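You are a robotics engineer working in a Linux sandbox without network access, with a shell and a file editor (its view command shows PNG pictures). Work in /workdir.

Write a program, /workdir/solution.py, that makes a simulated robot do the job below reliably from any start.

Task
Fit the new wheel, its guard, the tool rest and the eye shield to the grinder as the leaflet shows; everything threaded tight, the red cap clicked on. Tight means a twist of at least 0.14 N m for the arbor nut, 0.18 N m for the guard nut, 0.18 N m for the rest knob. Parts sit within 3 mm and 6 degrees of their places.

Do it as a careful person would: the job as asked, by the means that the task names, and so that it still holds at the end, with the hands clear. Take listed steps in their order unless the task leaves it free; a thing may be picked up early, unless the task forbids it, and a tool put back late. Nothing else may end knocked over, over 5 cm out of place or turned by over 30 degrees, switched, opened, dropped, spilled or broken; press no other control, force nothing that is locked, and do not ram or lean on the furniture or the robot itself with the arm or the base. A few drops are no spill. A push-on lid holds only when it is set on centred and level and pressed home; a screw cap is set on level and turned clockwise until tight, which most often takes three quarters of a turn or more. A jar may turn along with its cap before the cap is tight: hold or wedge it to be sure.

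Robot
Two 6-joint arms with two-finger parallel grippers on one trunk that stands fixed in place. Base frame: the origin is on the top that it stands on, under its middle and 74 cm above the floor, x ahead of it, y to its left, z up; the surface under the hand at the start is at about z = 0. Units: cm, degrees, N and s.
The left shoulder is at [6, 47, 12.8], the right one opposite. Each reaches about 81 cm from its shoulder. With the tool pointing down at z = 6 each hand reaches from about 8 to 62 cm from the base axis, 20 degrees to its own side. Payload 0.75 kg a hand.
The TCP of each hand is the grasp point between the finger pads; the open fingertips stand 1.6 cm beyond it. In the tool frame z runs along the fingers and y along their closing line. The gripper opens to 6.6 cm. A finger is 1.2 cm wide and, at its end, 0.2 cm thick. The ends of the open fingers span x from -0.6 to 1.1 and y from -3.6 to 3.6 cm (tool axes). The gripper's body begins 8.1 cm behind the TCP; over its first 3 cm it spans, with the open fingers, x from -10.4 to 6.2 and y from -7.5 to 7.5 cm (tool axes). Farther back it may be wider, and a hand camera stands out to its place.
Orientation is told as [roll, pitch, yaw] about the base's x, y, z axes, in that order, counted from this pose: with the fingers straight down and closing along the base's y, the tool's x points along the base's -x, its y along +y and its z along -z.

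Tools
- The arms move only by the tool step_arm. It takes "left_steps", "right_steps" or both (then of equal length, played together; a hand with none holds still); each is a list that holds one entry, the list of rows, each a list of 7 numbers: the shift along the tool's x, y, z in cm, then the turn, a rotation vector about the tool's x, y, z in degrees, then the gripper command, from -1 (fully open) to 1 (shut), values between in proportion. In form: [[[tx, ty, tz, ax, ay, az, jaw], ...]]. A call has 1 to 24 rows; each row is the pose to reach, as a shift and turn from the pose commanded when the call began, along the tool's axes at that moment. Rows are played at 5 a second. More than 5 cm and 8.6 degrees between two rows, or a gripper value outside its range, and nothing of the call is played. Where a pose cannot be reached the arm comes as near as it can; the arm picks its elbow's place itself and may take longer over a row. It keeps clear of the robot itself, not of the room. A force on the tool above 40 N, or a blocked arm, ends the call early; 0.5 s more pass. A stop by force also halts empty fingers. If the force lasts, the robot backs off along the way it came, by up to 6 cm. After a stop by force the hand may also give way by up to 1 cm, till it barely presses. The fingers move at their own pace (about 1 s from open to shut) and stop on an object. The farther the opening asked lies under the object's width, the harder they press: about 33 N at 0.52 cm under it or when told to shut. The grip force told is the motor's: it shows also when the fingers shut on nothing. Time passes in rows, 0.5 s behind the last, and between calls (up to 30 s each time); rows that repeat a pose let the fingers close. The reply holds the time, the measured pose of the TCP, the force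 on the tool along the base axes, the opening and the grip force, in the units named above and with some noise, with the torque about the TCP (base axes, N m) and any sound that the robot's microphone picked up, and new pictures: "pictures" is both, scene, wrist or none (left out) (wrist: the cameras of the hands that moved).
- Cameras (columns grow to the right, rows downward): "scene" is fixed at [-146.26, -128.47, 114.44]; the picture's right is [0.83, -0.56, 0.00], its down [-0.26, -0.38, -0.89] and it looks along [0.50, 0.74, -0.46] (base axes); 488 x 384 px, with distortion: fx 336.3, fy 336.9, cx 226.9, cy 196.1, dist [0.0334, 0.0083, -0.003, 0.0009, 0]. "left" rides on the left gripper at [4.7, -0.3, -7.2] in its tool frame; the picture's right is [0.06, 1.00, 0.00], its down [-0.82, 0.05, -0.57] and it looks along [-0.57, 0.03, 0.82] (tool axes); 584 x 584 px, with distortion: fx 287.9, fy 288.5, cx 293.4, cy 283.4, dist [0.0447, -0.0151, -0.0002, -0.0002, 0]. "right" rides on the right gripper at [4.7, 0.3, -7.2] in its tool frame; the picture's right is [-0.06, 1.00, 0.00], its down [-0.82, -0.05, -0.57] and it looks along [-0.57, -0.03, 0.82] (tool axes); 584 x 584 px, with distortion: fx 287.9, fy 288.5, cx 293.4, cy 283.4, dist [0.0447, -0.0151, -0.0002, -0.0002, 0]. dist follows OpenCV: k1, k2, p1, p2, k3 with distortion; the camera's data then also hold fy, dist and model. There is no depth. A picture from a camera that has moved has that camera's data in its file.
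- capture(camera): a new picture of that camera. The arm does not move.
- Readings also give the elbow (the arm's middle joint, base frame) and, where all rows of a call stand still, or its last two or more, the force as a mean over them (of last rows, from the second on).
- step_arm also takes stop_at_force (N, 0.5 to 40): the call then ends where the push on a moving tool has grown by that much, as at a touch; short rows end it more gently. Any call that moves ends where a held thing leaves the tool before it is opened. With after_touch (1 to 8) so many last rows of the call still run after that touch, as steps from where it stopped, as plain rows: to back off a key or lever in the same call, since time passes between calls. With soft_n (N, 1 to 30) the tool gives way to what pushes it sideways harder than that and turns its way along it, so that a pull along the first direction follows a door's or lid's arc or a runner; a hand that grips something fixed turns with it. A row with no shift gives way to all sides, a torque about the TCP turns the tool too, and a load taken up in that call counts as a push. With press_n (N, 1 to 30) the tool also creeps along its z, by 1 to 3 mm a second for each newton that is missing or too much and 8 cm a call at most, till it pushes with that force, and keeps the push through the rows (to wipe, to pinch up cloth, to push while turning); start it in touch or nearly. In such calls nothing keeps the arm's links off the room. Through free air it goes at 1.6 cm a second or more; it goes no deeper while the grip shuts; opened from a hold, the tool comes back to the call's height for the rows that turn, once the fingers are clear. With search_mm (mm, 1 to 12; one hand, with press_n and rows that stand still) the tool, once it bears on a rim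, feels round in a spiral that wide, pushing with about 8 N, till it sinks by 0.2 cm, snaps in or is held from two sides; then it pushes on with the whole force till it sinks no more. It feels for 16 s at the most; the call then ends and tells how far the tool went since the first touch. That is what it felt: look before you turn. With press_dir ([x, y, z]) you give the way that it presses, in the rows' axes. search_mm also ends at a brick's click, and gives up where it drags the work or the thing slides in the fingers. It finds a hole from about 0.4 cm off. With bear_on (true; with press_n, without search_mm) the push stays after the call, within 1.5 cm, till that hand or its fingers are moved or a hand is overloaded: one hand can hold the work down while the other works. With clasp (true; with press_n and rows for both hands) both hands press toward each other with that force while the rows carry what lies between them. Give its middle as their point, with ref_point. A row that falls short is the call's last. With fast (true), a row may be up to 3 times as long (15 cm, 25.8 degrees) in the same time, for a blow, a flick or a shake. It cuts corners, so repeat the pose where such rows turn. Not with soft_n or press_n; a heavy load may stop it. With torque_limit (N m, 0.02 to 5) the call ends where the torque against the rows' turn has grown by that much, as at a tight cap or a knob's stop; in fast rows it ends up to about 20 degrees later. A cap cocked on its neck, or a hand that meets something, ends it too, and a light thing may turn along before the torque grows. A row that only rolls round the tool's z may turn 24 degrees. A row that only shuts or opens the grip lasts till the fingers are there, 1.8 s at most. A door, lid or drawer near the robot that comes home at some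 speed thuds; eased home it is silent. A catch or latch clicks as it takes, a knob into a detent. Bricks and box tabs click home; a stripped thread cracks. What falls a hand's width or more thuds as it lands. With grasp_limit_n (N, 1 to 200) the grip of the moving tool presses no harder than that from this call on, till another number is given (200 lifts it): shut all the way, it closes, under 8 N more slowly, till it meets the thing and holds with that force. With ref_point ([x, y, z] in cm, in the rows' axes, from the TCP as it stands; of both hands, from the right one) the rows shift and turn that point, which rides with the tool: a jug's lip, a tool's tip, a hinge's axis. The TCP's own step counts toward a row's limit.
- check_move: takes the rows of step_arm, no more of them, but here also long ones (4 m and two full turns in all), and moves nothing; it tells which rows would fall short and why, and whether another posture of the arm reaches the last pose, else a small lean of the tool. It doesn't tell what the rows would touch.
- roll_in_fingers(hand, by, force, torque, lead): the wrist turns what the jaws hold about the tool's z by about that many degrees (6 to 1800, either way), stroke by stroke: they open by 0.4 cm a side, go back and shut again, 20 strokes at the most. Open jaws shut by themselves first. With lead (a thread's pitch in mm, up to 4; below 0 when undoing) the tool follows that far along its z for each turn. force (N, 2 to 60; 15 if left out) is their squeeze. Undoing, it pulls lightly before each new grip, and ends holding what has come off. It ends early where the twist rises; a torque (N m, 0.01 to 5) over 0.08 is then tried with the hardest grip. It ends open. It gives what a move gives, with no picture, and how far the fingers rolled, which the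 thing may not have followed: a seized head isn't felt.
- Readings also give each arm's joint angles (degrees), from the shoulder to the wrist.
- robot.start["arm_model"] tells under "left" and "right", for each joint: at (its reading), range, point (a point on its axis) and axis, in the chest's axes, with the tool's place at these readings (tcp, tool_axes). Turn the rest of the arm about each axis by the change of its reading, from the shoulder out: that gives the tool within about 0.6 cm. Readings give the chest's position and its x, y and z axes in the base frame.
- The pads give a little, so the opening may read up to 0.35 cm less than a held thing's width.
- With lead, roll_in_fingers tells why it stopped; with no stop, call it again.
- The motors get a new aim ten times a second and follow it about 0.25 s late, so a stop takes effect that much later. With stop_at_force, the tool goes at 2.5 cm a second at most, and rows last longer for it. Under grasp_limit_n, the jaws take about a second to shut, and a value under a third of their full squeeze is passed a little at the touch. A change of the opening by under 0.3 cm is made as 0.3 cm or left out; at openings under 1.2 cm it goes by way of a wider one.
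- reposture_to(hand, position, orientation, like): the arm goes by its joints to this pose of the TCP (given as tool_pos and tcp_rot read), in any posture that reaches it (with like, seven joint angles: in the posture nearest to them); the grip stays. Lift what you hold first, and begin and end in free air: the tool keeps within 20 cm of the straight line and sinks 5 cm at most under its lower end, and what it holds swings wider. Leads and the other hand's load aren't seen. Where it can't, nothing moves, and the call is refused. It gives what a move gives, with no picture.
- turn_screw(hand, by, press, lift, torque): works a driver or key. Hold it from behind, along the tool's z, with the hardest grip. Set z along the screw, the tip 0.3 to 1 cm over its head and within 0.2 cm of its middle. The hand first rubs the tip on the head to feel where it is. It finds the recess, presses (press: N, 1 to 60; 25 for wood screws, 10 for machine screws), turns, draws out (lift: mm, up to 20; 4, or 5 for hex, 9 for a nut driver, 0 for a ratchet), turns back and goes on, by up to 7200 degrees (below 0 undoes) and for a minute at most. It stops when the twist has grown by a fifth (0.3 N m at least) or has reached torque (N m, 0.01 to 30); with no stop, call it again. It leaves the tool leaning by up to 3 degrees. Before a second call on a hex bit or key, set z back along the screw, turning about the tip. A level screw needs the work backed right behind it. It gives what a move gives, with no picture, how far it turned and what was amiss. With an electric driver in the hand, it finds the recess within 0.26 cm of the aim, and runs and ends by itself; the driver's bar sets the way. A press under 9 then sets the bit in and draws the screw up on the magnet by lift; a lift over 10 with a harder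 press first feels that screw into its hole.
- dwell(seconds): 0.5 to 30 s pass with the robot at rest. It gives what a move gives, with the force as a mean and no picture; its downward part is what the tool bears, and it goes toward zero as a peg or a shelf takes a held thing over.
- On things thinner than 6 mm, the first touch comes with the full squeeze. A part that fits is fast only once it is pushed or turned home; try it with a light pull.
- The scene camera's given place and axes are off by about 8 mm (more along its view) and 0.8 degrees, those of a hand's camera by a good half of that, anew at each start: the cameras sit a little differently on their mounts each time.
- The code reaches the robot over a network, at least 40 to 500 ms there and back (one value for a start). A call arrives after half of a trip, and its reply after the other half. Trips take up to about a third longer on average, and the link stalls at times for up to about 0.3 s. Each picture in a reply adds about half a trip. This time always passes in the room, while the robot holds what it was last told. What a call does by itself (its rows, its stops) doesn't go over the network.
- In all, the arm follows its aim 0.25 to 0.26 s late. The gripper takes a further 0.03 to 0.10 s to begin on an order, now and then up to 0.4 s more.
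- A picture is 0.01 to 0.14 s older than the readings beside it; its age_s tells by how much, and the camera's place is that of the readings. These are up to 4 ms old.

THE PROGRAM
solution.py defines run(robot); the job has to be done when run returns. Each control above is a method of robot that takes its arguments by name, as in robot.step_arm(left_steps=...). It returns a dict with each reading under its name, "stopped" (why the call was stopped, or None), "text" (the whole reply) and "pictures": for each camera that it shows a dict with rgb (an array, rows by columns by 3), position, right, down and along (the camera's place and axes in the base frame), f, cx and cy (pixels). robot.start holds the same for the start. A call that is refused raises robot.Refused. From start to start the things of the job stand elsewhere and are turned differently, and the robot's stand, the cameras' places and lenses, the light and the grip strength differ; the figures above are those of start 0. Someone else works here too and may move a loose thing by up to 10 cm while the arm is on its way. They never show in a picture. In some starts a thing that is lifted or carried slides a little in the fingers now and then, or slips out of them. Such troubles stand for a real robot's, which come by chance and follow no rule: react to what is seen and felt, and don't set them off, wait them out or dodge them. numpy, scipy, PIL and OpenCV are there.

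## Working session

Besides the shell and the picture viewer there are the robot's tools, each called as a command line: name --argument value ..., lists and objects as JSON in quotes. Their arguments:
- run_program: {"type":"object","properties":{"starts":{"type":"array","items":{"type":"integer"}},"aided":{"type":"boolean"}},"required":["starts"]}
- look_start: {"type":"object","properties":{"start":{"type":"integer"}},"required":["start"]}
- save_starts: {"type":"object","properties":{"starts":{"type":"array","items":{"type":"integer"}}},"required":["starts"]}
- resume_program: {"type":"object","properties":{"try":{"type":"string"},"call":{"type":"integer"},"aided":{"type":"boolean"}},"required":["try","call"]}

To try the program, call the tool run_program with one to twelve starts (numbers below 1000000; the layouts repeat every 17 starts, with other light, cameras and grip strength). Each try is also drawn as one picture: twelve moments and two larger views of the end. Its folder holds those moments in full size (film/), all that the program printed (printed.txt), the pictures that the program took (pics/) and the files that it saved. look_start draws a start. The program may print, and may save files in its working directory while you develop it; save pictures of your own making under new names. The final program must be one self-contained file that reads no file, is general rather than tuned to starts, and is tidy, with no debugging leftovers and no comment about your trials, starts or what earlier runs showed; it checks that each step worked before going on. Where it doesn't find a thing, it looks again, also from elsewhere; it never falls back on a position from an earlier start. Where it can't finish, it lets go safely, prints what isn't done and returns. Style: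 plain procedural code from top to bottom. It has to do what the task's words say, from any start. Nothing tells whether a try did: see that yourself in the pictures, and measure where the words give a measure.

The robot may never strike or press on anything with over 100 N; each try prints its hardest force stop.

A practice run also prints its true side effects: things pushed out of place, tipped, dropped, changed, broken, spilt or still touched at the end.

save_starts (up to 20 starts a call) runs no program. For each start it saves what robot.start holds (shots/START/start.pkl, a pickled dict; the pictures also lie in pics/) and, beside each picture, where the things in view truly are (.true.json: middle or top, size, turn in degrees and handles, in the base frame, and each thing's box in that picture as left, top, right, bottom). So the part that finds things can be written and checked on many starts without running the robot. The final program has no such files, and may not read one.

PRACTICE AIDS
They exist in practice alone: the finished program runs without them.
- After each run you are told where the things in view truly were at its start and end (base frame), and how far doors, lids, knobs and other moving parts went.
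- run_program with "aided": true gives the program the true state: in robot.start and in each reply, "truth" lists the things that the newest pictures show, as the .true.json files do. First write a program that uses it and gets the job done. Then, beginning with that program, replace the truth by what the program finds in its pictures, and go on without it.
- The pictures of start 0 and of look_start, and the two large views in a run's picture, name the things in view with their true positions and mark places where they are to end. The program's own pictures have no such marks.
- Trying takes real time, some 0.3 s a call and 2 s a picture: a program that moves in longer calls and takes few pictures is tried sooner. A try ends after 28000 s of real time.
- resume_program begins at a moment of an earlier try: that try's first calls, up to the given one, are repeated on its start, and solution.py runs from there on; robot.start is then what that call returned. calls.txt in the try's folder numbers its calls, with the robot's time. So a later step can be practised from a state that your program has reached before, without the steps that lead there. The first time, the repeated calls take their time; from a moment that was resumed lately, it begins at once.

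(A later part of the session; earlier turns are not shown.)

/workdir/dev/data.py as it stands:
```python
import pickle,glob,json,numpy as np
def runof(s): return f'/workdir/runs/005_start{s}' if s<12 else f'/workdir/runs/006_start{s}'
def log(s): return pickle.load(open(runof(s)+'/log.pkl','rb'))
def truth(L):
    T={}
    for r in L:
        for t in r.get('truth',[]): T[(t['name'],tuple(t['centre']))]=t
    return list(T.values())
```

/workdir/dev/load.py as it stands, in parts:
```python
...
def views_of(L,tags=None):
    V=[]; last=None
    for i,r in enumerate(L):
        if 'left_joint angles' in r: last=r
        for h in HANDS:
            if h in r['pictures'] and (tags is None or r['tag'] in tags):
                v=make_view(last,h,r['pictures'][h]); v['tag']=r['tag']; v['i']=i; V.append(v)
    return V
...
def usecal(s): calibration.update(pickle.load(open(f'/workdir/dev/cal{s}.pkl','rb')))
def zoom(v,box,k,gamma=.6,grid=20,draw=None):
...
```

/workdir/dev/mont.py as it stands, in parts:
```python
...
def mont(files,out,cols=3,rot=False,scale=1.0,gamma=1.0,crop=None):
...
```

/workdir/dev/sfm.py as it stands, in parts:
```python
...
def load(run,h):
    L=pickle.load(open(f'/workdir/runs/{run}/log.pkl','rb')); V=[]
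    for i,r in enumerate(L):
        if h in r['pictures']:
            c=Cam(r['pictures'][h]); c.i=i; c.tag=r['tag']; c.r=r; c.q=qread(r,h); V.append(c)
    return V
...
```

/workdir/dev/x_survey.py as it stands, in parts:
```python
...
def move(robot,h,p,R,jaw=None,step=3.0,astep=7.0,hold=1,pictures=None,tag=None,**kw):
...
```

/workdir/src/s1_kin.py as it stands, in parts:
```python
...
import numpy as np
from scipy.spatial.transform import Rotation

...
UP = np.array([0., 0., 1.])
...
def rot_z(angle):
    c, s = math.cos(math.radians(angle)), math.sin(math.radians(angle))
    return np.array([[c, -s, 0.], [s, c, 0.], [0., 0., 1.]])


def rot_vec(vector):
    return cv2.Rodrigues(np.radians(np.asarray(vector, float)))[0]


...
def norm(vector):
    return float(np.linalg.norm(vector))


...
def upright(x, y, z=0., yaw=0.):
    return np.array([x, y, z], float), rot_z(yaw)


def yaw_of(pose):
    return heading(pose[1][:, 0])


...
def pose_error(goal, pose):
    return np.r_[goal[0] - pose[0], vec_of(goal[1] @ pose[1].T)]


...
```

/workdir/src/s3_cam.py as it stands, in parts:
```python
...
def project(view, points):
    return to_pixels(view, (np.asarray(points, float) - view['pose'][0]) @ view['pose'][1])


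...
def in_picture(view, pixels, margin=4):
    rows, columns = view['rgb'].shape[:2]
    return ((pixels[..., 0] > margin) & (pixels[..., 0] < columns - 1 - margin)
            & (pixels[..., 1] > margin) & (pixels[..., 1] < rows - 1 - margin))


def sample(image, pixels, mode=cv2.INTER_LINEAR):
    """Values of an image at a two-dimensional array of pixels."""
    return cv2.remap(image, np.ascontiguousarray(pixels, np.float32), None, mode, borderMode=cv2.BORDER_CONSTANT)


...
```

View /tmp/m.png

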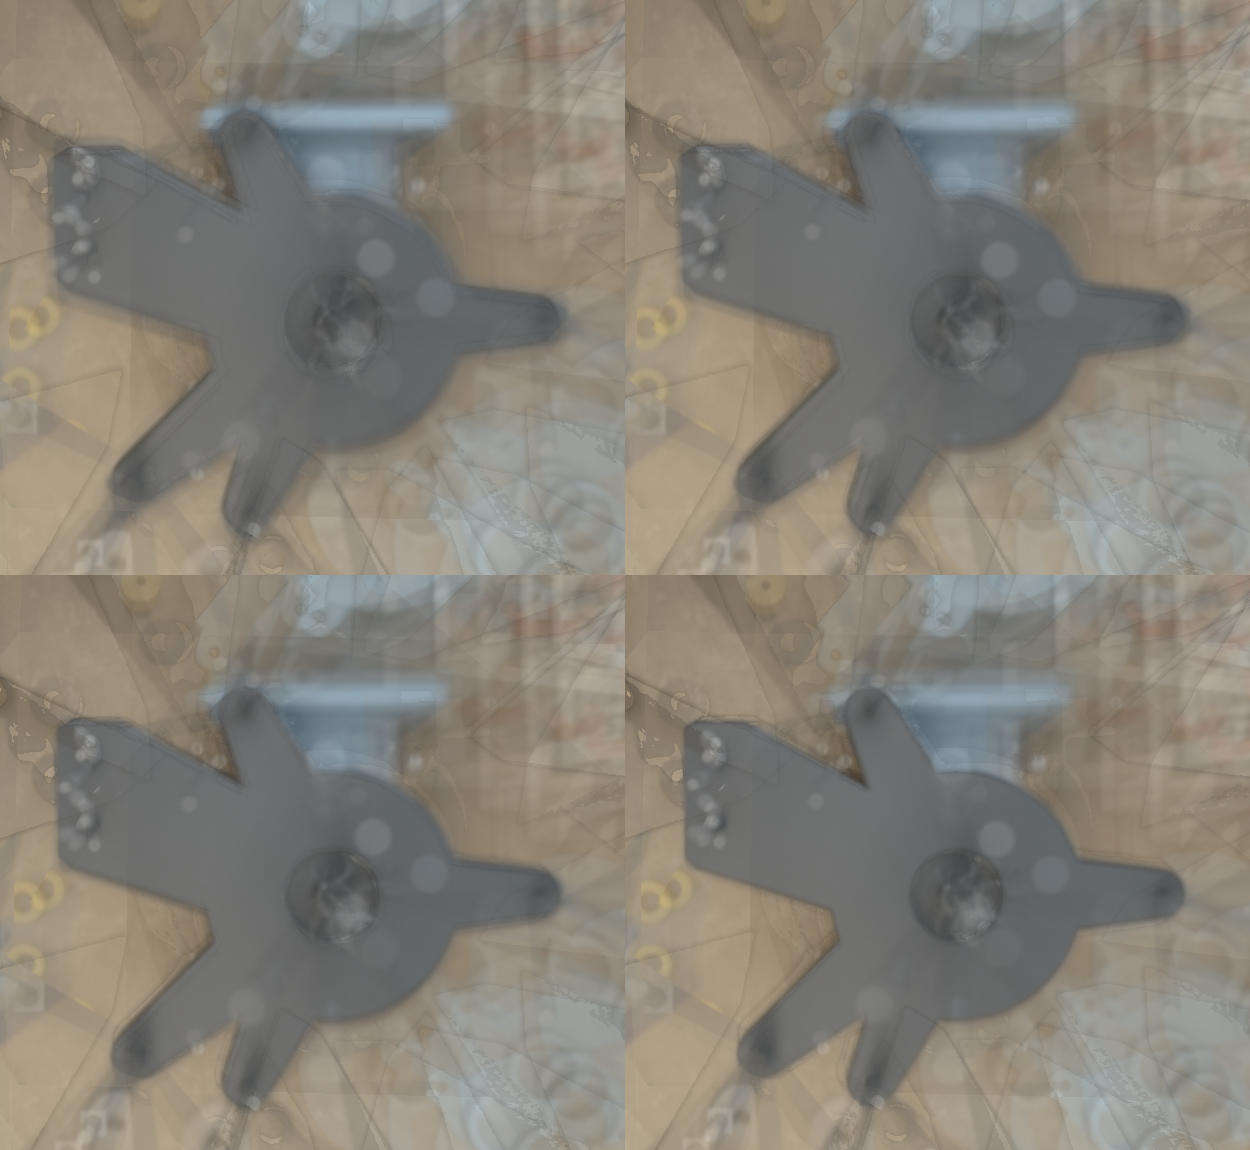

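```bash
cd /workdir && cat > src/s2a_solids.py <<'E'


# ----------------------------------------------------------------------------- solids
# A model is a set of upright prisms with points along their edges. A thing is a pair (model, pose).

EDGE_STEP, FIELD_STEP, FIELD_REACH = .1, .08, 4.


def circle(radius, x=0., y=0., first=0., last=360.):
    sides = 20 if radius < .7 else 32 if radius < 3 else 64
    angles = np.radians(np.linspace(first, last, math.ceil(sides * abs(last - first) / 360) + 1))
    return np.c_[x + radius * np.cos(angles), y + radius * np.sin(angles)][:-1 if last - first == 360 else None]


def rectangle(x0, x1, y0, y1):
    return np.array([[x0, y0], [x1, y0], [x1, y1], [x0, y1]], float)


def turned(outline, angle):
    return np.asarray(outline, float) @ rot_z(angle)[:2, :2].T


def lug(angle, root, root_width, tip, tip_radius):
    """An arm that runs outward at an angle and ends in a round tip."""
    return turned(np.vstack([[root, -root_width / 2], circle(tip_radius, tip, 0., -90., 90.), [root, root_width / 2]]), angle)


def prism(outline, bottom, top, *holes, seen=True):
    """Unseen prisms hide things and get in the way, but their edges are not looked for."""
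    loops = [np.asarray(loop, float) for loop in (outline,) + holes]
    loops = [loop if (cv2.contourArea(loop.astype(np.float32), True) > 0) == (i == 0) else loop[::-1] for i, loop in enumerate(loops)]
    return {'loops': loops, 'start': np.vstack(loops), 'end': np.vstack([np.roll(loop, -1, 0) for loop in loops]),
            'low': np.r_[loops[0].min(0), bottom], 'high': np.r_[loops[0].max(0), top], 'seen': seen}


def ring(outer, inner, bottom, top):
    return prism(circle(outer / 2), bottom, top, circle(inner / 2))


def cuts_prism(solid, points, ends):
    """Which of the lines from points to ends pass through the prism."""
    way = ends - points
    rise = np.where(np.abs(way[:, 2]) < 1e-6, 1e-6, way[:, 2])
    at_bottom, at_top = np.clip((solid['low'][2] - points[:, 2]) / rise, 0, 1), np.clip((solid['high'][2] - points[:, 2]) / rise, 0, 1)
    a, b = points[:, :2] + at_bottom[:, None] * way[:, :2], points[:, :2] + at_top[:, None] * way[:, :2]
    cut = (at_bottom != at_top) & (np.maximum(a, b) > solid['low'][:2]).all(1) & (np.minimum(a, b) < solid['high'][:2]).all(1)
    if cut.any():
        a, u = a[cut], (b - a)[cut] + (1e-6, 1.3e-6)
        across = np.c_[-u[:, 1], u[:, 0]]
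        own = (across * a).sum(1)[:, None]
        side_start, side_end = across @ solid['start'].T - own, across @ solid['end'].T - own
        line, edge = np.nonzero((side_start > 0) != (side_end > 0))
        share = side_start[line, edge] / (side_start[line, edge] - side_end[line, edge])
        crossing = solid['start'][edge] + share[:, None] * (solid['end'] - solid['start'])[edge]
        along = ((crossing - a[line]) * u[line]).sum(1) / (u[line] ** 2).sum(1)
        cut[cut] = (np.bincount(line, (along > 0) & (along < 1), len(a)) > 0) | (np.bincount(line, along > 0, len(a)) % 2 == 1)
    return cut


def prism_edges(solid):
    """Rows of point, tangent, the normals of the two faces that meet there, and whether they meet smoothly."""
    rows, bottom, top = [], solid['low'][2], solid['high'][2]
    heights = np.linspace(bottom, top, 2 * max(1, round((top - bottom) / EDGE_STEP + .01)) + 1)[1::2]
    for loop in solid['loops']:
        sides = np.c_[np.roll(loop, -1, 0) - loop, np.zeros(len(loop))]
        lengths = np.linalg.norm(sides, axis=1)
        tangents = sides / lengths[:, None]
        normals = np.cross(tangents, UP)
        run = np.r_[0, np.cumsum(lengths)]
        spots = np.linspace(0, run[-1], 2 * max(12, round(run[-1] / EDGE_STEP + .01)) + 1)[1::2] - 1e-3
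        side = np.searchsorted(run, spots) - 1
        flat = loop[side] + tangents[side, :2] * (spots - run[side])[:, None]
        for height, face in ((bottom, -UP), (top, UP)):
            rows.append(np.c_[flat, np.full(len(flat), height), tangents[side], normals[side], np.tile(face, (len(flat), 1)), np.zeros(len(flat))])
        for corner, normal, before in zip(loop, normals, np.roll(normals, 1, 0)):
            rows.append(np.c_[np.tile(corner, (len(heights), 1)), heights, np.tile(np.r_[UP, normal, before, normal @ before > .85], (len(heights), 1))])
    return np.vstack(rows)


def model(*solids):
    edges = [np.zeros((0, 13))]
    for solid in solids:
        if solid['seen']:
            rows = prism_edges(solid)
            beside = rows[:, :3] + .02 * (rows[:, 6:9] + rows[:, 9:12] * (1, 1, -1))
            edges.append(rows[~np.any([cuts_prism(other, beside, beside + 1e-4) for other in solids], 0)])
    return {'solids': solids, 'edges': np.vstack(edges),
            'low': np.min([solid['low'] for solid in solids], 0), 'high': np.max([solid['high'] for solid in solids], 0)}


def hidden_by(things, points, eye):
    hidden = np.zeros(len(points), bool)
    for shape, (origin, axes) in things:
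        local, local_eye = (points - origin) @ axes, (eye - origin) @ axes
        if len(local) and (np.maximum(local.max(0), local_eye) > shape['low']).all() and (np.minimum(local.min(0), local_eye) < shape['high']).all():
            for solid in shape['solids']:
                hidden |= cuts_prism(solid, local, local_eye)
    return hidden


def outline_field(solid):
    """Signed level distance from the prism's outline, on a grid around it."""
    if 'field' not in solid:
        corner = solid['low'][:2] - FIELD_REACH
        inside = np.zeros(np.ceil((solid['high'][:2] + FIELD_REACH - corner) / FIELD_STEP).astype(int)[::-1] + 2, np.uint8)
        cv2.fillPoly(inside, [np.round((loop - corner) / FIELD_STEP * 16).astype(np.int32) for loop in solid['loops']], 1, shift=4)
        solid['field'] = (cv2.distanceTransform(1 - inside, cv2.DIST_L2, 5) - cv2.distanceTransform(inside, cv2.DIST_L2, 5)) * np.float32(FIELD_STEP)
    return solid['field']


def distance_to(things, points):
    """Distance of each point from the nearest of the things, up to FIELD_REACH."""
    flat = np.asarray(points, np.float32).reshape(-1, 3)
    x, y, z = flat.T.copy()
    nearest = np.full(len(flat), FIELD_REACH, np.float32)
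    for shape, (origin, axes) in things:
        middle, half = origin + axes @ (shape['low'] + shape['high']) / 2, np.abs(axes) @ ((shape['high'] - shape['low']) / 2 + FIELD_REACH)
        middle, half = middle.astype(np.float32), half.astype(np.float32)
        near = np.flatnonzero((np.abs(z - middle[2]) < half[2]) & (np.abs(y - middle[1]) < half[1]) & (np.abs(x - middle[0]) < half[0]))
        local = (flat[near] - origin) @ axes
        for solid in shape['solids'] if len(near) else ():
            close = np.flatnonzero(((local > solid['low'] - FIELD_REACH) & (local < solid['high'] + FIELD_REACH)).all(1))
            cell = ((local[close, :2] - solid['low'][:2] + FIELD_REACH) / FIELD_STEP + .5).astype(int)
            level = outline_field(solid)[cell[:, 1], cell[:, 0]]
            vertical = np.maximum(solid['low'][2] - local[close, 2], local[close, 2] - solid['high'][2])
            distance = np.hypot(np.maximum(level, 0), np.maximum(vertical, 0)) + np.minimum(np.maximum(level, vertical), 0)
            nearest[near[close]] = np.minimum(nearest[near[close]], distance)
    return nearest.reshape(np.shape(points)[:-1])
E
cat > src/s2b_hand.py <<'E'


# ----------------------------------------------------------------------------- shape of the hand

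# Sections of a finger along the tool's z: z, far x, near x, inner y, outer y (from half the opening).
FINGER = np.array([[1.52, -.1, .88, 0., .12], [-1., -1., 1.45, .27, 1.12], [-3.2, -1.8, 1.95, .5, 2.05],
                   [-5.4, -2.7, 2.55, .74, 2.7], [-6.2, -2.3, 2.3, .8, 2.75], [-8.1, -2., 2., .8, 2.75]])
FINGER_CORNERS = np.array([[[x, y, z] for x, y in ((far, inner), (near, inner), (near, outer), (far, outer))] for z, far, near, inner, outer in FINGER])
FINGER_FACES = np.unique(ConvexHull(FINGER_CORNERS.reshape(-1, 3)).equations.round(4), axis=0)
FINGERTIP = np.array([.39, 0., 1.52])


def behind_fingers(view, points, margin=.1):
    """Which points the view's own fingers hide."""
    origin, axes = view['tool']
    hidden = np.zeros(len(points), bool)
    for side in (-1, 1):
        ends = (np.vstack([points, view['pose'][0]]) - origin) @ axes * (1, side, 1) - (0, view['opening'] / 2, 0)
        outside = ends @ FINGER_FACES[:, :3].T + FINGER_FACES[:, 3] - margin
        start, change = outside[:-1], outside[-1] - outside[:-1] + 1e-9
        enters, leaves = np.where(change < 0, -start / change, 0).max(1), np.where(change > 0, -start / change, 1).min(1)
        hidden |= np.maximum(enters, 0) < np.minimum(leaves, 1)
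    return hidden
E
sed -i 's/^from scipy.spatial.transform import Rotation/from scipy.spatial import ConvexHull\nfrom scipy.spatial.transform import Rotation/' src/s1_kin.py
cat > src/s3b_fit.py <<'E'


# ----------------------------------------------------------------------------- fitting models to edges

def visible_edges(view, things, others=(), spacing=3.):
    """Points and tangents of the things' edges that the view should show, some pixels apart."""
    eye, found = view['pose'][0], []
    for shape, (origin, axes) in things:
        edges = shape['edges']
        sight = (eye - origin) @ axes - edges[:, :3]
        first, second = (sight * edges[:, 6:9]).sum(1) > 0, (sight * edges[:, 9:12]).sum(1) > 0
        edges = edges[np.where(edges[:, 12] > 0, first != second, first | second)]
        points, tangents = origin + edges[:, :3] @ axes.T, edges[:, 3:6] @ axes.T
        pixels = project(view, points)
        length = np.linalg.norm(project(view, points + EDGE_STEP * tangents) - pixels, axis=1) * in_picture(view, pixels)
        keep = np.diff(np.floor(np.cumsum(np.minimum(length, spacing)) / spacing), prepend=0) > 0
        lift = .025 * (edges[keep, 6:9] + edges[keep, 9:12] * (1, 1, 0) + (0, 0, .5)) @ axes.T
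        found.append(np.c_[points[keep], tangents[keep], points[keep] + lift])
    found = np.vstack(found)
    found = found[~behind_fingers(view, found[:, :3])]
    found = found[~hidden_by(list(things) + list(others), found[:, 6:], eye)]
    return found[:, :3], found[:, 3:6]


def edge_normals(view, points, tangents):
    pixels = project(view, points)
    along = project(view, points + .02 * tangents) - pixels
    return pixels, along[:, ::-1] * (1, -1) / (np.linalg.norm(along, axis=1)[:, None] + 1e-9)


def contrast(change, level):
    """How plain an edge is, from 0 to 1; a change of colour counts more than one of brightness."""
    change = change / (level + 14)
    grey = change.mean(-1)
    strength = grey ** 2 + 3 * ((change - grey[..., None]) ** 2).sum(-1)
    return strength / (strength + .11 ** 2)


def edge_peaks(view, pixels, normals, reach):
    """For each point, the three plainest edges across it: their offsets in pixels and their weights."""
    steps = np.arange(-reach - 1.5, reach + 1.6, .5)
    lines = pixels[:, None] + steps[None, :, None] * normals[:, None]
    beside = normals[:, None, ::-1] * (1, -1)
    colours = sum(sample(view['rgb'], lines + shift * beside).astype(np.float32) for shift in (-1.6, -.55, .55, 1.6)) / 4
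    change = colours[:, 4:] - colours[:, :-4]
    weight = contrast(change, (colours[:, 4:] + colours[:, :-4]).mean(-1, keepdims=True) / 2) * in_picture(view, lines[:, 2:-2], 2)
    size = np.sqrt(change.mean(-1) ** 2 + 3 * ((change - change.mean(-1, keepdims=True)) ** 2).sum(-1))
    before, here, after = size[:, :-2], size[:, 1:-1], size[:, 2:]
    weight = weight[:, 1:-1] * ((here > before) & (here >= after))
    offset = steps[3:-3] + .25 * np.clip((before - after) / np.minimum(before - 2 * here + after, -1e-6), -1, 1)
    best = np.argsort(-weight * np.exp(-(offset / reach) ** 2), axis=1)[:, :3]
    return np.take_along_axis(offset, best, 1), np.take_along_axis(weight, best, 1)


def moved(pose, step):
    """The pose shifted and turned about its own origin."""
    return pose[0] + step[:3], rot_vec(step[3:]) @ pose[1]


def pixel_slopes(view, points, centre):
    """How the points' pixels move for each of the six steps of a body that turns about centre."""
    pixels = project(view, points)
    shift = np.stack([project(view, points + .01 * unit) - pixels for unit in np.eye(3)], -1) / .01
    return np.concatenate([shift, np.radians(np.cross((points - centre)[:, None], shift))], -1)


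def refine(sights, pose, spread, reaches=(4., 2.5, 1.5), prior=None):
    """Pulls a body onto the edges in its pictures.

    sights holds (view, points, tangents) for the body at pose; spread tells how unsure each of its six
    steps from prior is. Returns the pose, how well the edges agree (0 to 1), and the steps' covariance.
    """
    sights = [(view, (points - pose[0]) @ pose[1], tangents @ pose[1]) for view, points, tangents in sights if len(points)]
    prior, stiffness = prior or pose, np.diag(1 / np.maximum(np.asarray(spread, float), 1e-4) ** 2)
    if not sights:
        return pose, 0., np.linalg.inv(stiffness)
    for reach in reaches:
        parts = []
        for view, points, tangents in sights:
            points = pose[0] + points @ pose[1].T
            pixels, normals = edge_normals(view, points, tangents @ pose[1].T)
            parts.append((np.einsum('ni,nik->nk', normals, pixel_slopes(view, points, pose[0])), *edge_peaks(view, pixels, normals, reach + 1)))
        slopes, offsets, weights = [np.vstack(column) for column in zip(*parts)]
        step, so_far = np.zeros(6), pose_error(pose, prior)
        for blur in np.maximum(np.array([.6, .6, .45, .45, .35, .35]) * reach, .6):
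            miss = offsets - (slopes @ step)[:, None]
            share = weights * np.exp(-.5 * (miss / blur) ** 2)
            agreement = (weights * np.exp(-.5 * (miss / .9) ** 2)).max(1).mean()
            share /= share.sum(1, keepdims=True) + .25
            normal = slopes.T @ (slopes * share.sum(1)[:, None]) / (2 * blur) ** 2 + stiffness
            step = step + np.linalg.solve(normal, slopes.T @ (share * miss).sum(1) / (2 * blur) ** 2 - stiffness @ (so_far + step))
        pose = moved(pose, step)
    return pose, float(agreement), np.linalg.inv(normal)


def edge_maps(view, low, high, blur):
    """Plainness of edges in eight directions, for a window of the picture."""
    window = cv2.GaussianBlur(view['rgb'][low[1]:high[1], low[0]:high[0]].astype(np.float32), (0, 0), .8)
    across, down = cv2.Sobel(window, -1, 1, 0, scale=.3), cv2.Sobel(window, -1, 0, 1, scale=.3)
    level = window.mean(-1, keepdims=True)
    direction = np.arange(8) * math.pi / 8
    maps = [contrast(across * math.cos(a) + down * math.sin(a), level) for a in direction]
    maps = [np.maximum(maps[k] - .7 * maps[(k + 4) % 8], 0) for k in range(8)]
    return np.stack([cv2.GaussianBlur(layer, (0, 0), blur) for layer in maps])


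def search(sights, pose, steps, blur=1.):
    """Scores many small steps of a body by the edges under its outline. Returns the best pose and its score."""
    total, count = np.zeros(len(steps)), 0
    for view, points, tangents in sights:
        if len(points) < 4:
            continue
        pixels, normals = edge_normals(view, points, tangents)
        layer = np.round(np.arctan2(normals[:, 1], normals[:, 0]) * 8 / math.pi).astype(int) % 8
        spots = (pixel_slopes(view, points, pose[0]).astype(np.float32) @ steps.T.astype(np.float32) + pixels[..., None].astype(np.float32) + .5).astype(np.int32)
        columns, rows = np.clip(spots[:, 0], 0, view['rgb'].shape[1] - 1), np.clip(spots[:, 1], 0, view['rgb'].shape[0] - 1)
        low = max(columns.min() - 4, 0), max(rows.min() - 4, 0)
        maps = edge_maps(view, low, (columns.max() + 5, rows.max() + 5), blur)
        total += maps[layer[:, None], rows - low[1], columns - low[0]].sum(0)
        count += len(points)
    return moved(pose, steps[total.argmax()]), total.max() / max(count, 1)


def step_grid(*axes):
    """All combinations of steps; each axis is (reach, step), or None where the body does not move."""
    values = [np.arange(-round(a[0] / a[1]), round(a[0] / a[1]) + 1) * a[1] if a else [0.] for a in axes + (None,) * (6 - len(axes))]
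    grid = np.stack(np.meshgrid(*values), -1).reshape(-1, 6)
    return grid[np.argsort(np.abs(grid).sum(1), kind='stable')]


def sights_of(views, things, others=(), spacing=3.):
    return [(view, *visible_edges(view, things, others, spacing)) for view in views]
E
cat >> dev/load.py <<'E'
def overlay(v,things,box=None,k=2,others=(),gamma=.7,grid=0,spacing=3,size=None):
    p,t=visible_edges(v,things,others,spacing); px=project(v,p)
    if box is None:
        if not len(px): px=np.array([[292.,292]])
        c=(px.min(0)+px.max(0))/2; r=(px.max(0)-px.min(0)).max()/2*1.15+6; box=(c[0]-r,c[1]-r,c[0]+r,c[1]+r)
    if size: k=size/(int(box[2])-int(box[0]))
    im=zoom(v,box,k,gamma,grid,[(px,(0,255,0))])
    return im
def parfit(build,p0,views,free=None,viewspread=None,iters=(3,2,1.5,1.5,1.5),sd=.15,others=()):
    """build(p)->things; fits dict p (keys in free) with optional per-view camera corrections"""
    p=dict(p0); keys=list(free or p)
    def allpts(p): 
        T=build(p); return np.vstack([o+m['edges'][:,:3]@R.T for m,(o,R) in T]),T
    from scipy.spatial import cKDTree
    for reach in iters:
        P,T=allpts(p); D=[]
        for k in keys:
            for e in (1e-5,-1e-5,1e-7):
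                Q,_=allpts({**p,k:p[k]+e})
                if Q.shape==P.shape: D.append((Q-P)/e); break
            else: D.append(np.zeros_like(P)); print('topology',k)
        D=np.stack(D,-1); tree=cKDTree(P); n=len(keys); N=n+6*len(views); rows=[]
        for i,v in enumerate(views):
            pts,tg=visible_edges(v,T,others,2.5)
            if not len(pts): continue
            px,nr=edge_normals(v,pts,tg); S=np.einsum('ni,nik->nk',nr,pixel_slopes(v,pts,v['pose'][0])); J=np.zeros((len(pts),N))
            J[:,:n]=np.einsum('ni,nik->nk',S[:,:3],D[tree.query(pts)[1]]); J[:,n+6*i:n+6*i+6]=-S
            rows.append((J,*edge_peaks(v,px,nr,reach+1)))
        J,O,W=[np.vstack(c) for c in zip(*rows)]
        pri=np.r_[[sd*(20 if k.startswith(('yaw','a_')) else 1) for k in keys],np.tile(viewspread if viewspread is not None else [1e-4]*6,len(views))]
        so=np.r_[np.zeros(n),np.concatenate([pose_error(v['pose'],v.setdefault('pose0',v['pose'])) for v in views])]; x=np.zeros(N)
        for blur in np.maximum(np.array([.6,.6,.45,.45,.35,.35])*reach,.6):
            m=O-(J@x)[:,None]; sh=W*np.exp(-.5*(m/blur)**2); ag=sh.max(1).mean(); sh/=sh.sum(1,keepdims=True)+.25
            A=J.T@(J*sh.sum(1)[:,None])/(2*blur)**2+np.diag(1/pri**2); x+=np.linalg.solve(A,J.T@(sh*m).sum(1)/(2*blur)**2-(so+x)/pri**2)
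        for i,k in enumerate(keys): p[k]+=x[i]
        for i,v in enumerate(views): v['pose']=moved(v['pose'],x[n+6*i:n+6*i+6])
    s=np.sqrt(np.diag(np.linalg.inv(A)))
    print('agree',round(ag,3),' '.join(f'{k}={p[k]:.2f}'+(f'(?{s[i]:.2f})' if s[i]>.04 and not k.startswith(('yaw','a_')) else '') for i,k in enumerate(keys)))
    return p
E
cat > /tmp/a.py <<'E'
exec(open('/workdir/dev/load.py').read())
usecal(1)
L=pickle.load(open('/workdir/runs/004_start1/log.pkl','rb'))
V=views_of(L,['grinder'])
def G(p):
    z=p['top']; b=z-p['thick']
    S=[prism(circle(p['R']),z-p['hub'],z,circle(p['rec'])),prism(circle(p['R']-.1),z-p['hub'],z-p['recd'],seen=False)]
    for k in '012':
        S.append(prism(lug(p['a_'+k],3,p['lw'],p['r'+k],p['lr']),b,z)); x,y=turned([p['r'+k],0],p['a_'+k]); S.append(prism(circle(p['sr'],x,y),z,p['stop']))
    S.append(prism(lug(p['a_p'],3,p['pw'],p['rp'],p['pr']),b,z))
    S.append(prism(turned(rectangle(-p['ps'],p['ps'],-p['ps'],p['ps']),p['a_ps'])+turned([p['rp'],0],p['a_p']),z,p['ptop']))
    S.append(prism(circle(p['tr'],*turned([p['rp'],0],p['a_p'])),p['ptop'],p['ttop']))
    S.append(prism([(-3.5,p['w0']),(p['wx'],p['w1']),(p['wx'],p['w2']),(p['w3'],p['w2']),(-2.5,p['w4'])],b,z))
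    S.append(prism(circle(p['kr'],p['kx'],p['ky']),z,p['ktop'])); S.append(prism(circle(p['jr'],p['jx'],p['jy']),z,p['jtop']))
    S.append(prism(circle(p['shr']),z-p['recd'],p['shz'])); S.append(prism(circle(p['r']),p['shz'],p['tip']))
    S.append(prism(rectangle(p['fx0'],p['fx1'],p['fy0'],p['fy1']),2.5,p['fz']))
    return [(model(*S),upright(p['x'],p['y'],0,p['yaw']))]
p=dict(x=40.32,y=-22.15,yaw=0,top=12.45,thick=.8,hub=1.6,R=5,rec=1.8,recd=1.1,a_0=0,a_1=114,a_2=-114,r0=8.2,r1=8.2,r2=8.2,lw=3,lr=.9,sr=.3,stop=18,a_p=141.5,rp=10.1,pw=3.2,pr=1,ps=.5,a_ps=141.5,ptop=17.5,tr=.3,ttop=18.5,
 w0=.9,wx=-10.9,w1=-1.4,w2=-7,w3=-8.3,w4=-3.8,kr=.3,kx=-9.7,ky=-5.9,ktop=14,jr=.3,jx=-9.7,jy=-3.3,jtop=13.2,shr=.7,shz=13.5,r=.6,tip=17.8,fx0=-5,fx1=4.8,fy0=-8.8,fy1=-7.9,fz=11.5)
T=G(p)
pose,sc,_=refine(sights_of(V,T),T[0][1],[.3,.3,0,0,0,2]); print(pose[0],yaw_of(pose),sc); p.update(x=pose[0][0],y=pose[0][1],yaw=yaw_of(pose))
T=G(p)
mont([overlay(V[k],T,size=800,spacing=2) for k in (0,4,8,10)],'/tmp/m.png',2,True)
E
time python /tmp/a.py
```

```text
[ 40.23 -22.16   0.  ] -0.6441811956505766 0.36973028132530383
real	0m1.200s
user	0m1.200s
sys	0m0.110s
```

View /tmp/m.png

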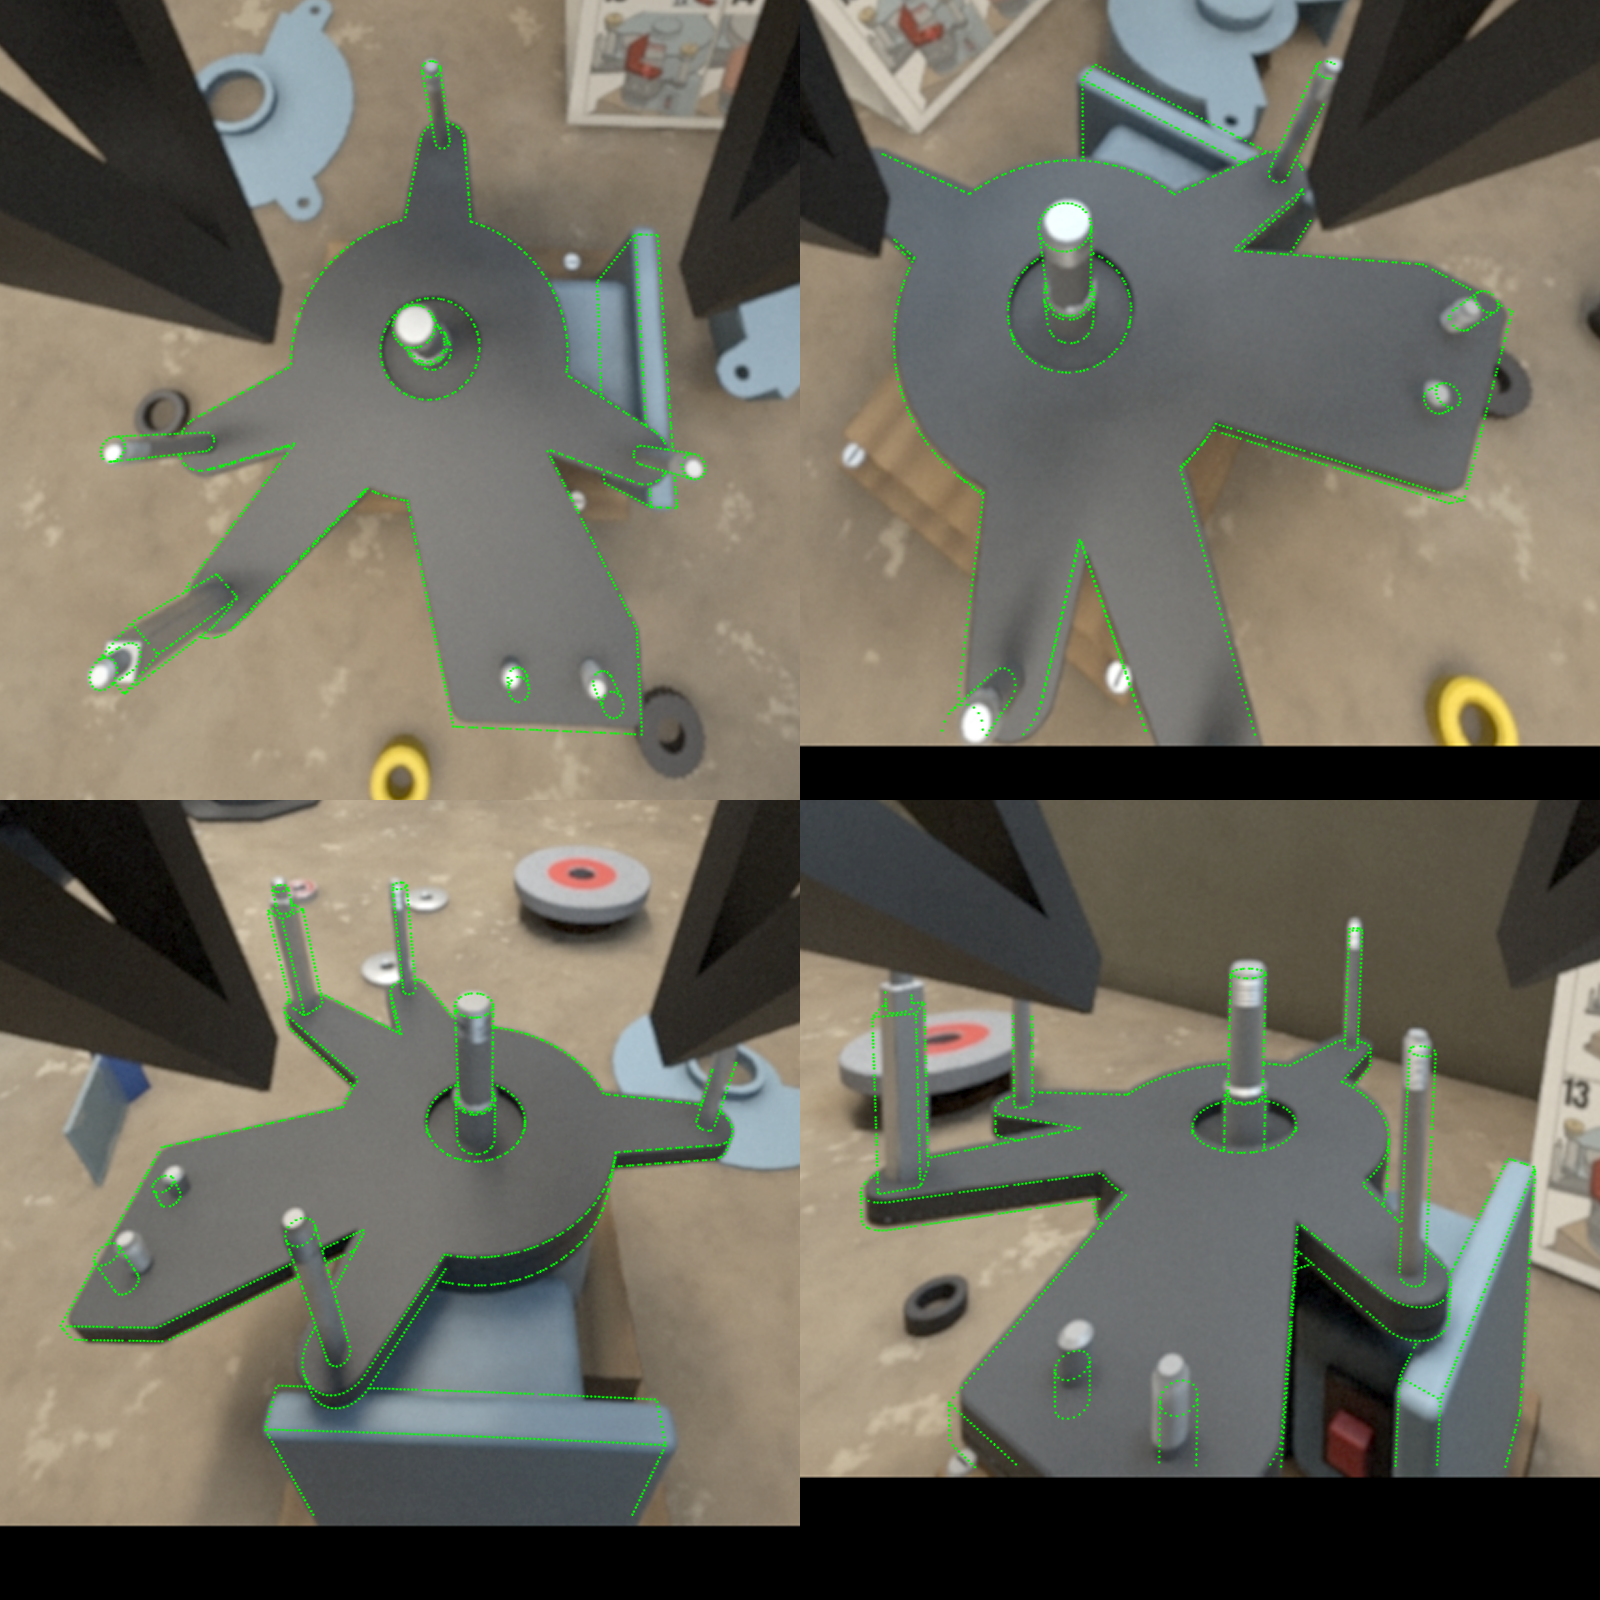

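```bash
cd /workdir && cat > dev/fit_grinder.py <<'E'
exec(open('/workdir/dev/load.py').read())
usecal(1)
L=pickle.load(open('/workdir/runs/004_start1/log.pkl','rb'))
V=views_of(L,['grinder'])
def pin(r,x,y,z0,z1,tr,ch): return [prism(circle(r,x,y),z0,z1-ch),prism(circle(tr,x,y),z1-.03,z1)]
def G(p):
    z=p['top']; b=z-p['thick']
    S=[prism(circle(p['R']),z-p['hub'],z,circle(p['rec'])),prism(circle(p['R']-.1),z-p['hub'],z-p['recd'],seen=False)]
    for k in '012':
        S.append(prism(lug(p['a_'+k],3,p['lw'],p['r'+k],p['lr']),b,z)); x,y=turned([p['r'+k],0],p['a_'+k]); S+=pin(p['sr'],x,y,z,p['stop'],p['str'],p['sch'])
    S.append(prism(lug(p['a_p'],3,p['pw'],p['rp'],p['pr']),b,z))
    S.append(prism(turned(rectangle(-p['ps'],p['ps'],-p['ps'],p['ps']),p['a_ps'])+turned([p['rp'],0],p['a_p']),z,p['ptop']))
    S+=pin(p['tr'],*turned([p['rp'],0],p['a_p']),p['ptop'],p['ttop'],p['ttr'],.15)
    S.append(prism(np.vstack([(-3.5,p['w0']),circle(.5,p['wx']+.5,p['w1'],107,180),circle(.5,p['wx']+.5,p['w2']+.5,180,270),(p['w3'],p['w2']),(-2.5,p['w4'])]),b,z))
    S+=pin(p['kr'],p['kx'],p['ky'],z,p['ktop'],p['ktr'],p['sch']); S+=pin(p['jr'],p['jx'],p['jy'],z,p['jtop'],p['jtr'],p['jch'])
    S.append(prism(circle(p['shr']),z-p['recd'],p['shz'])); S+=pin(p['r'],0,0,p['shz'],p['tip'],p['tipr'],p['ch'])
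    S.append(prism(rectangle(p['fx0'],p['fx1'],p['fy0'],p['fy1']),2.5,p['fz']))
    S.append(prism(circle(4.2),3,z-p['hub'],seen=False)); S.append(prism(rectangle(-3.2,3,-8,-3),3,10,seen=False))
    return [(model(*S),upright(p['x'],p['y'],0,0))]
p=dict(x=40.23,y=-22.16,top=12.45,thick=.8,hub=1.6,R=5,rec=1.8,recd=1.1,a_0=-.6,a_1=113.4,a_2=-114.6,r0=8.2,r1=8.2,r2=8.2,lw=3,lr=.9,sr=.3,stop=18.4,str=.2,sch=.2,a_p=141,rp=10.1,pw=3.2,pr=1,ps=.5,a_ps=141.5,ptop=18,tr=.3,ttop=18.9,ttr=.2,
 w0=.9,wx=-10.75,w1=-1.75,w2=-6.95,w3=-8.3,w4=-3.8,kr=.3,kx=-9.3,ky=-5.8,ktop=13.9,ktr=.2,jr=.3,jx=-9.3,jy=-3.2,jtop=13.3,jtr=.2,jch=.1,shr=.75,shz=13.6,r=.6,tip=18,tipr=.5,ch=.15,fx0=-5,fx1=5,fy0=-8.9,fy1=-7.9,fz=11.4)
p=parfit(G,p,V,None,[.06,.06,.06,.15,.15,.15],iters=(6,4,3,2,1.5,1.5,1.5))
T=G(p); pickle.dump((p,[v['pose'] for v in V]),open('/tmp/gr.pkl','wb'))
print(np.array([pose_error(v['pose'],v['pose0']) for v in V]))
mont([overlay(V[k],T,size=800,spacing=2) for k in (5,6,11,12)],'/tmp/m.png',2,True)
E
time python dev/fit_grinder.py
```

```text
agree 0.628 x=40.18 y=-22.18 top=12.57 thick=0.86 hub=2.06 R=4.99 rec=1.83 recd=0.65 a_0=-0.27 a_1=114.71 a_2=-115.23 r0=8.11 r1=8.12 r2=8.11 lw=3.29 lr=0.99 sr=0.29 stop=18.38 str=0.19 sch=0.14 a_p=141.22 rp=9.97 pw=3.39 pr=1.00 ps=0.43 a_ps=129.18 ptop=18.23 tr=0.27 ttop=19.05 ttr=0.18 w0=0.99 wx=-10.82 w1=-1.66 w2=-6.95 w3=-8.38 w4=-3.66 kr=0.12 kx=-9.29 ky=-5.49 ktop=14.09 ktr=-0.00 jr=0.29 jx=-9.42 jy=-2.96 jtop=13.35(?0.11) jtr=0.14(?0.15) jch=-0.04(?0.11) shr=0.76 shz=13.80 r=0.53 tip=18.03(?0.11) tipr=0.49(?0.15) ch=0.01(?0.11) fx0=-5.18 fx1=5.04 fy0=-8.78 fy1=-7.85 fz=11.15
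[[-0.06 -0.    0.05  0.06  0.06  0.19]
 [-0.03 -0.    0.03  0.08  0.02  0.19]
 [-0.02 -0.03  0.04  0.09  0.11  0.23]
 [-0.01  0.01  0.01  0.    0.18  0.17]
 [-0.03  0.07  0.02 -0.04  0.09  0.17]
 [-0.02  0.05  0.05  0.01  0.24  0.19]
 [ 0.   -0.05 -0.02  0.03  0.1   0.08]
 [ 0.03 -0.01 -0.08  0.03  0.09  0.2 ]
 [ 0.03  0.02 -0.01  0.11  0.06  0.21]
 [ 0.05 -0.03 -0.06  0.18  0.23  0.15]
 [ 0.05 -0.04 -0.02  0.    0.16  0.17]
 [ 0.04  0.13 -0.04 -0.08  0.    0.22]
 [-0.01 -0.09  0.01  0.09  0.14  0.05]
 [-0.02 -0.02  0.01 -0.06  0.12  0.1 ]]
real	0m26.639s
user	0m27.977s
sys	0m0.308s
```

View /tmp/m.png

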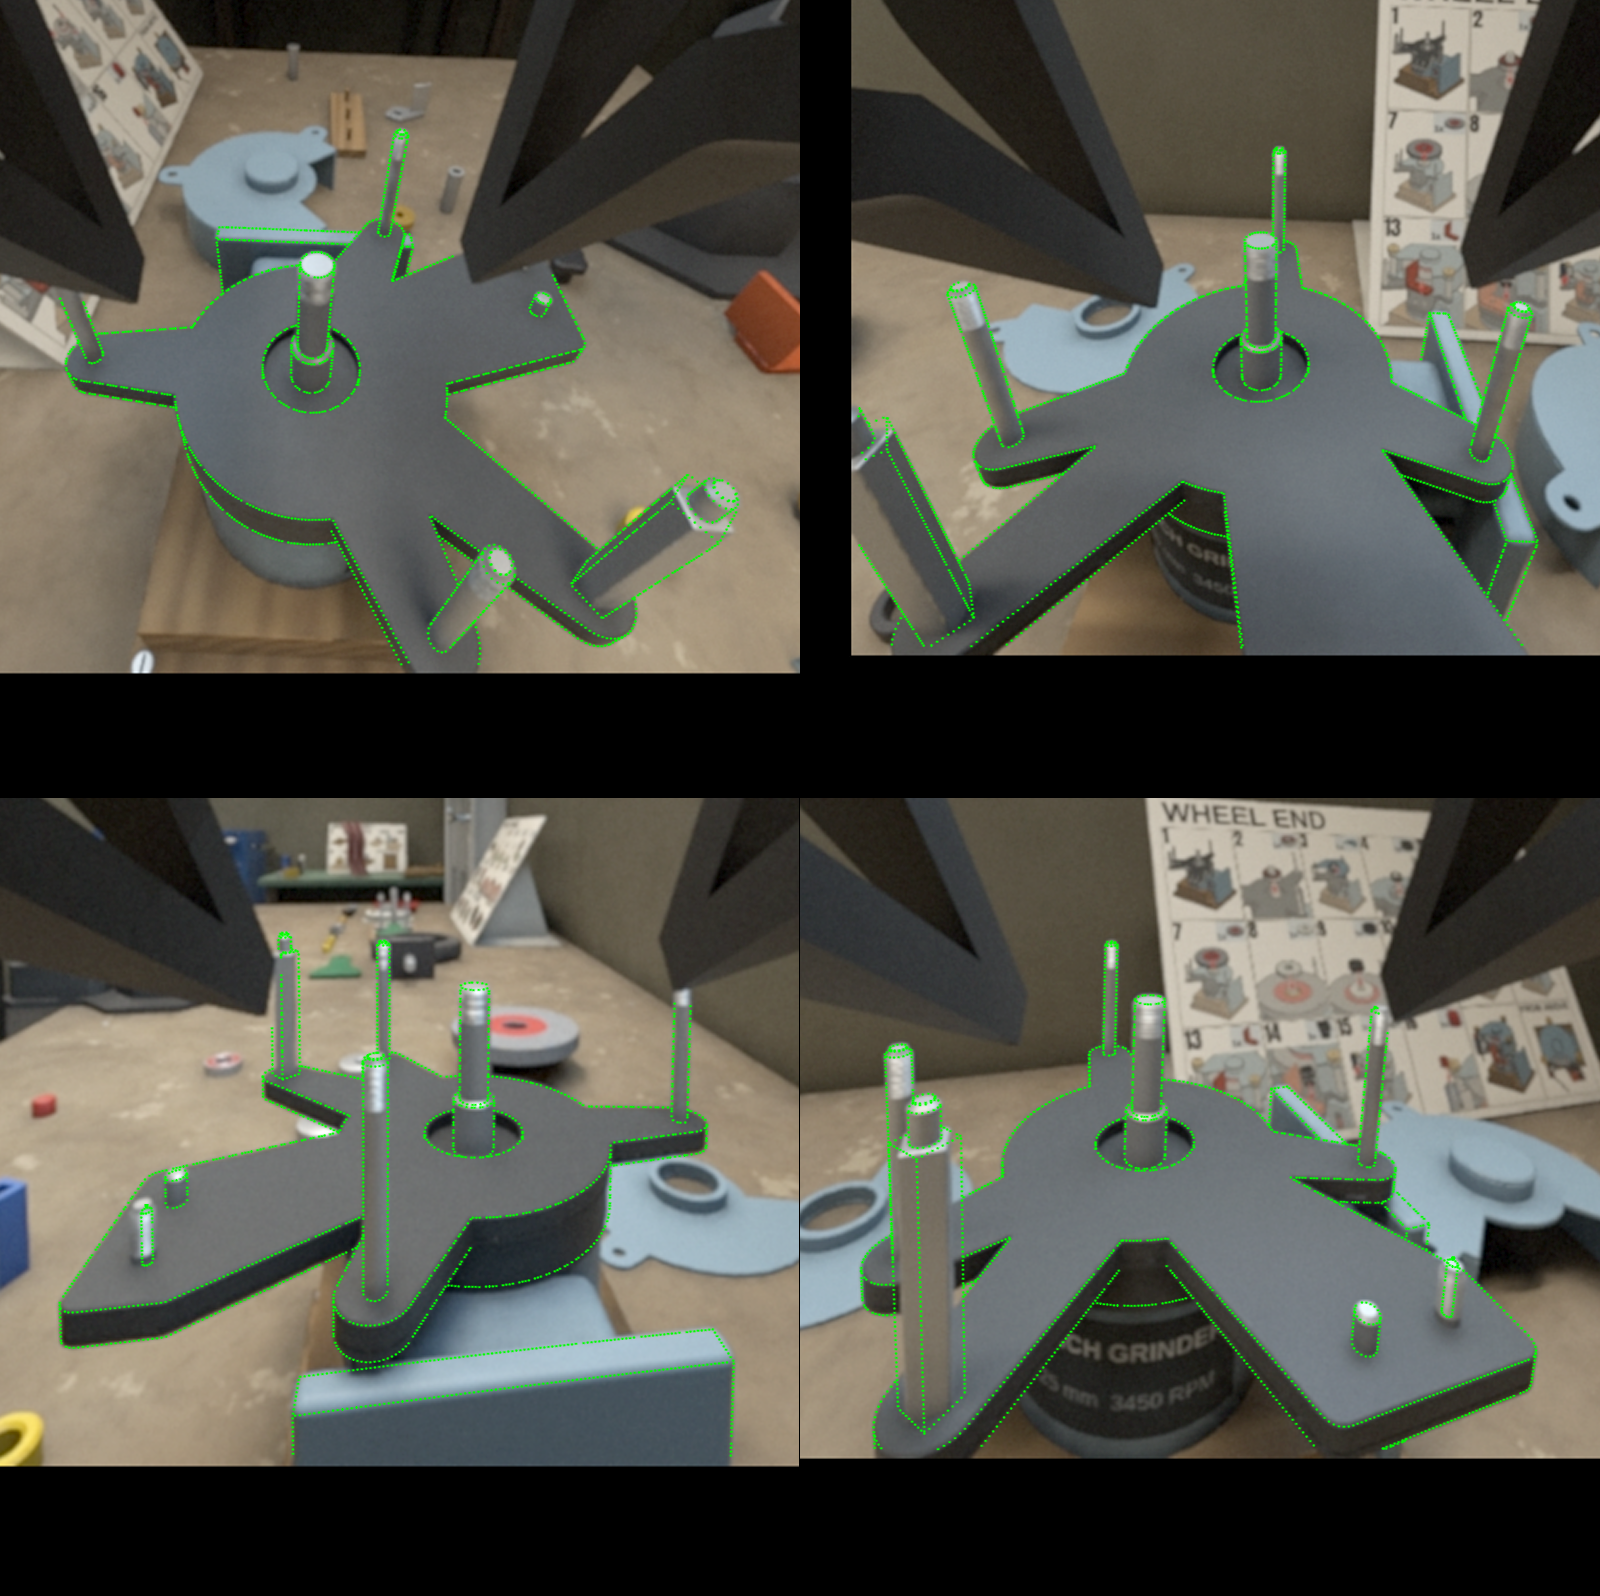

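```bash
cd /workdir && cat > /tmp/a.py <<'E'
src=open('/workdir/dev/fit_grinder.py').read().split("p=dict(x=40.23")[0]; exec(src)
p,P=pickle.load(open('/tmp/gr.pkl','rb'))
for v,q in zip(V,P): v['pose']=q
p.update(kr=.3,ktr=.2,kx=-9.4,ky=-5.55,ktop=14.2,jtr=.2,jch=.14,jtop=13.45,r=.6,tipr=.48,ch=.14,tip=18.05,a_ps=110,ps=.45)
p=parfit(G,p,V,'kx ky ktop jx jy jtop a_ps ps rp a_p ptop ttop tr tip'.split(),None,iters=(3,2,1.5,1.5))
T=G(p); ims=[]
c=np.r_[turned([p['rp'],0],p['a_p'])+[p['x'],p['y']],18.2]
for k in (0,1,5,12):
    u=project(V[k],c); ims.append(zoom(V[k],(u[0]-30,u[1]-30,u[0]+30,u[1]+30),6,.7,0)); ims.append(overlay(V[k],T,(u[0]-30,u[1]-30,u[0]+30,u[1]+30),6,spacing=2))
c=np.r_[p['kx']+p['x'],p['ky']+p['y'],13.5]
for k in (10,11):
    u=project(V[k],c); ims.append(zoom(V[k],(u[0]-30,u[1]-30,u[0]+30,u[1]+30),6,.7,0)); ims.append(overlay(V[k],T,(u[0]-30,u[1]-30,u[0]+30,u[1]+30),6,spacing=2))
mont(ims,'/tmp/m.png',4,True)
# crops of the parts
ims=[]
for s in (1,2):
    usecal(s); L=pickle.load(open(f'/workdir/runs/004_start{s}/log.pkl','rb'))
    for v in views_of(L):
        for t in TRUTH[s]:
            if t['name']==v['tag']:
                u=project(v,np.array(t['centre'])); d=norm(v['pose'][0]-t['centre']); r=max(t['size'])*.75*288/d
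                if in_picture(v,u,20) and d<32 and not behind_fingers(v,np.array([t['centre']]))[0]:
                    im=zoom(v,(u[0]-r,u[1]-r,u[0]+r,u[1]+r),190/(2*r),.7,0)[::-1,::-1].copy(); cv2.putText(im,f"{s}:{v['i']} {d:.0f}",(2,12),0,.45,(0,255,0)); ims.append(im)
mont(ims,'/tmp/m2.png',9)
E
time python /tmp/a.py
```

```text
agree 0.654 kx=-9.43 ky=-5.36 ktop=14.08 jx=-9.42 jy=-2.96 jtop=13.52 a_ps=89.94 ps=0.38 rp=9.98 a_p=141.23 ptop=18.19 ttop=19.05 tr=0.27 tip=18.02
real	0m6.084s
user	0m6.744s
sys	0m0.192s
```

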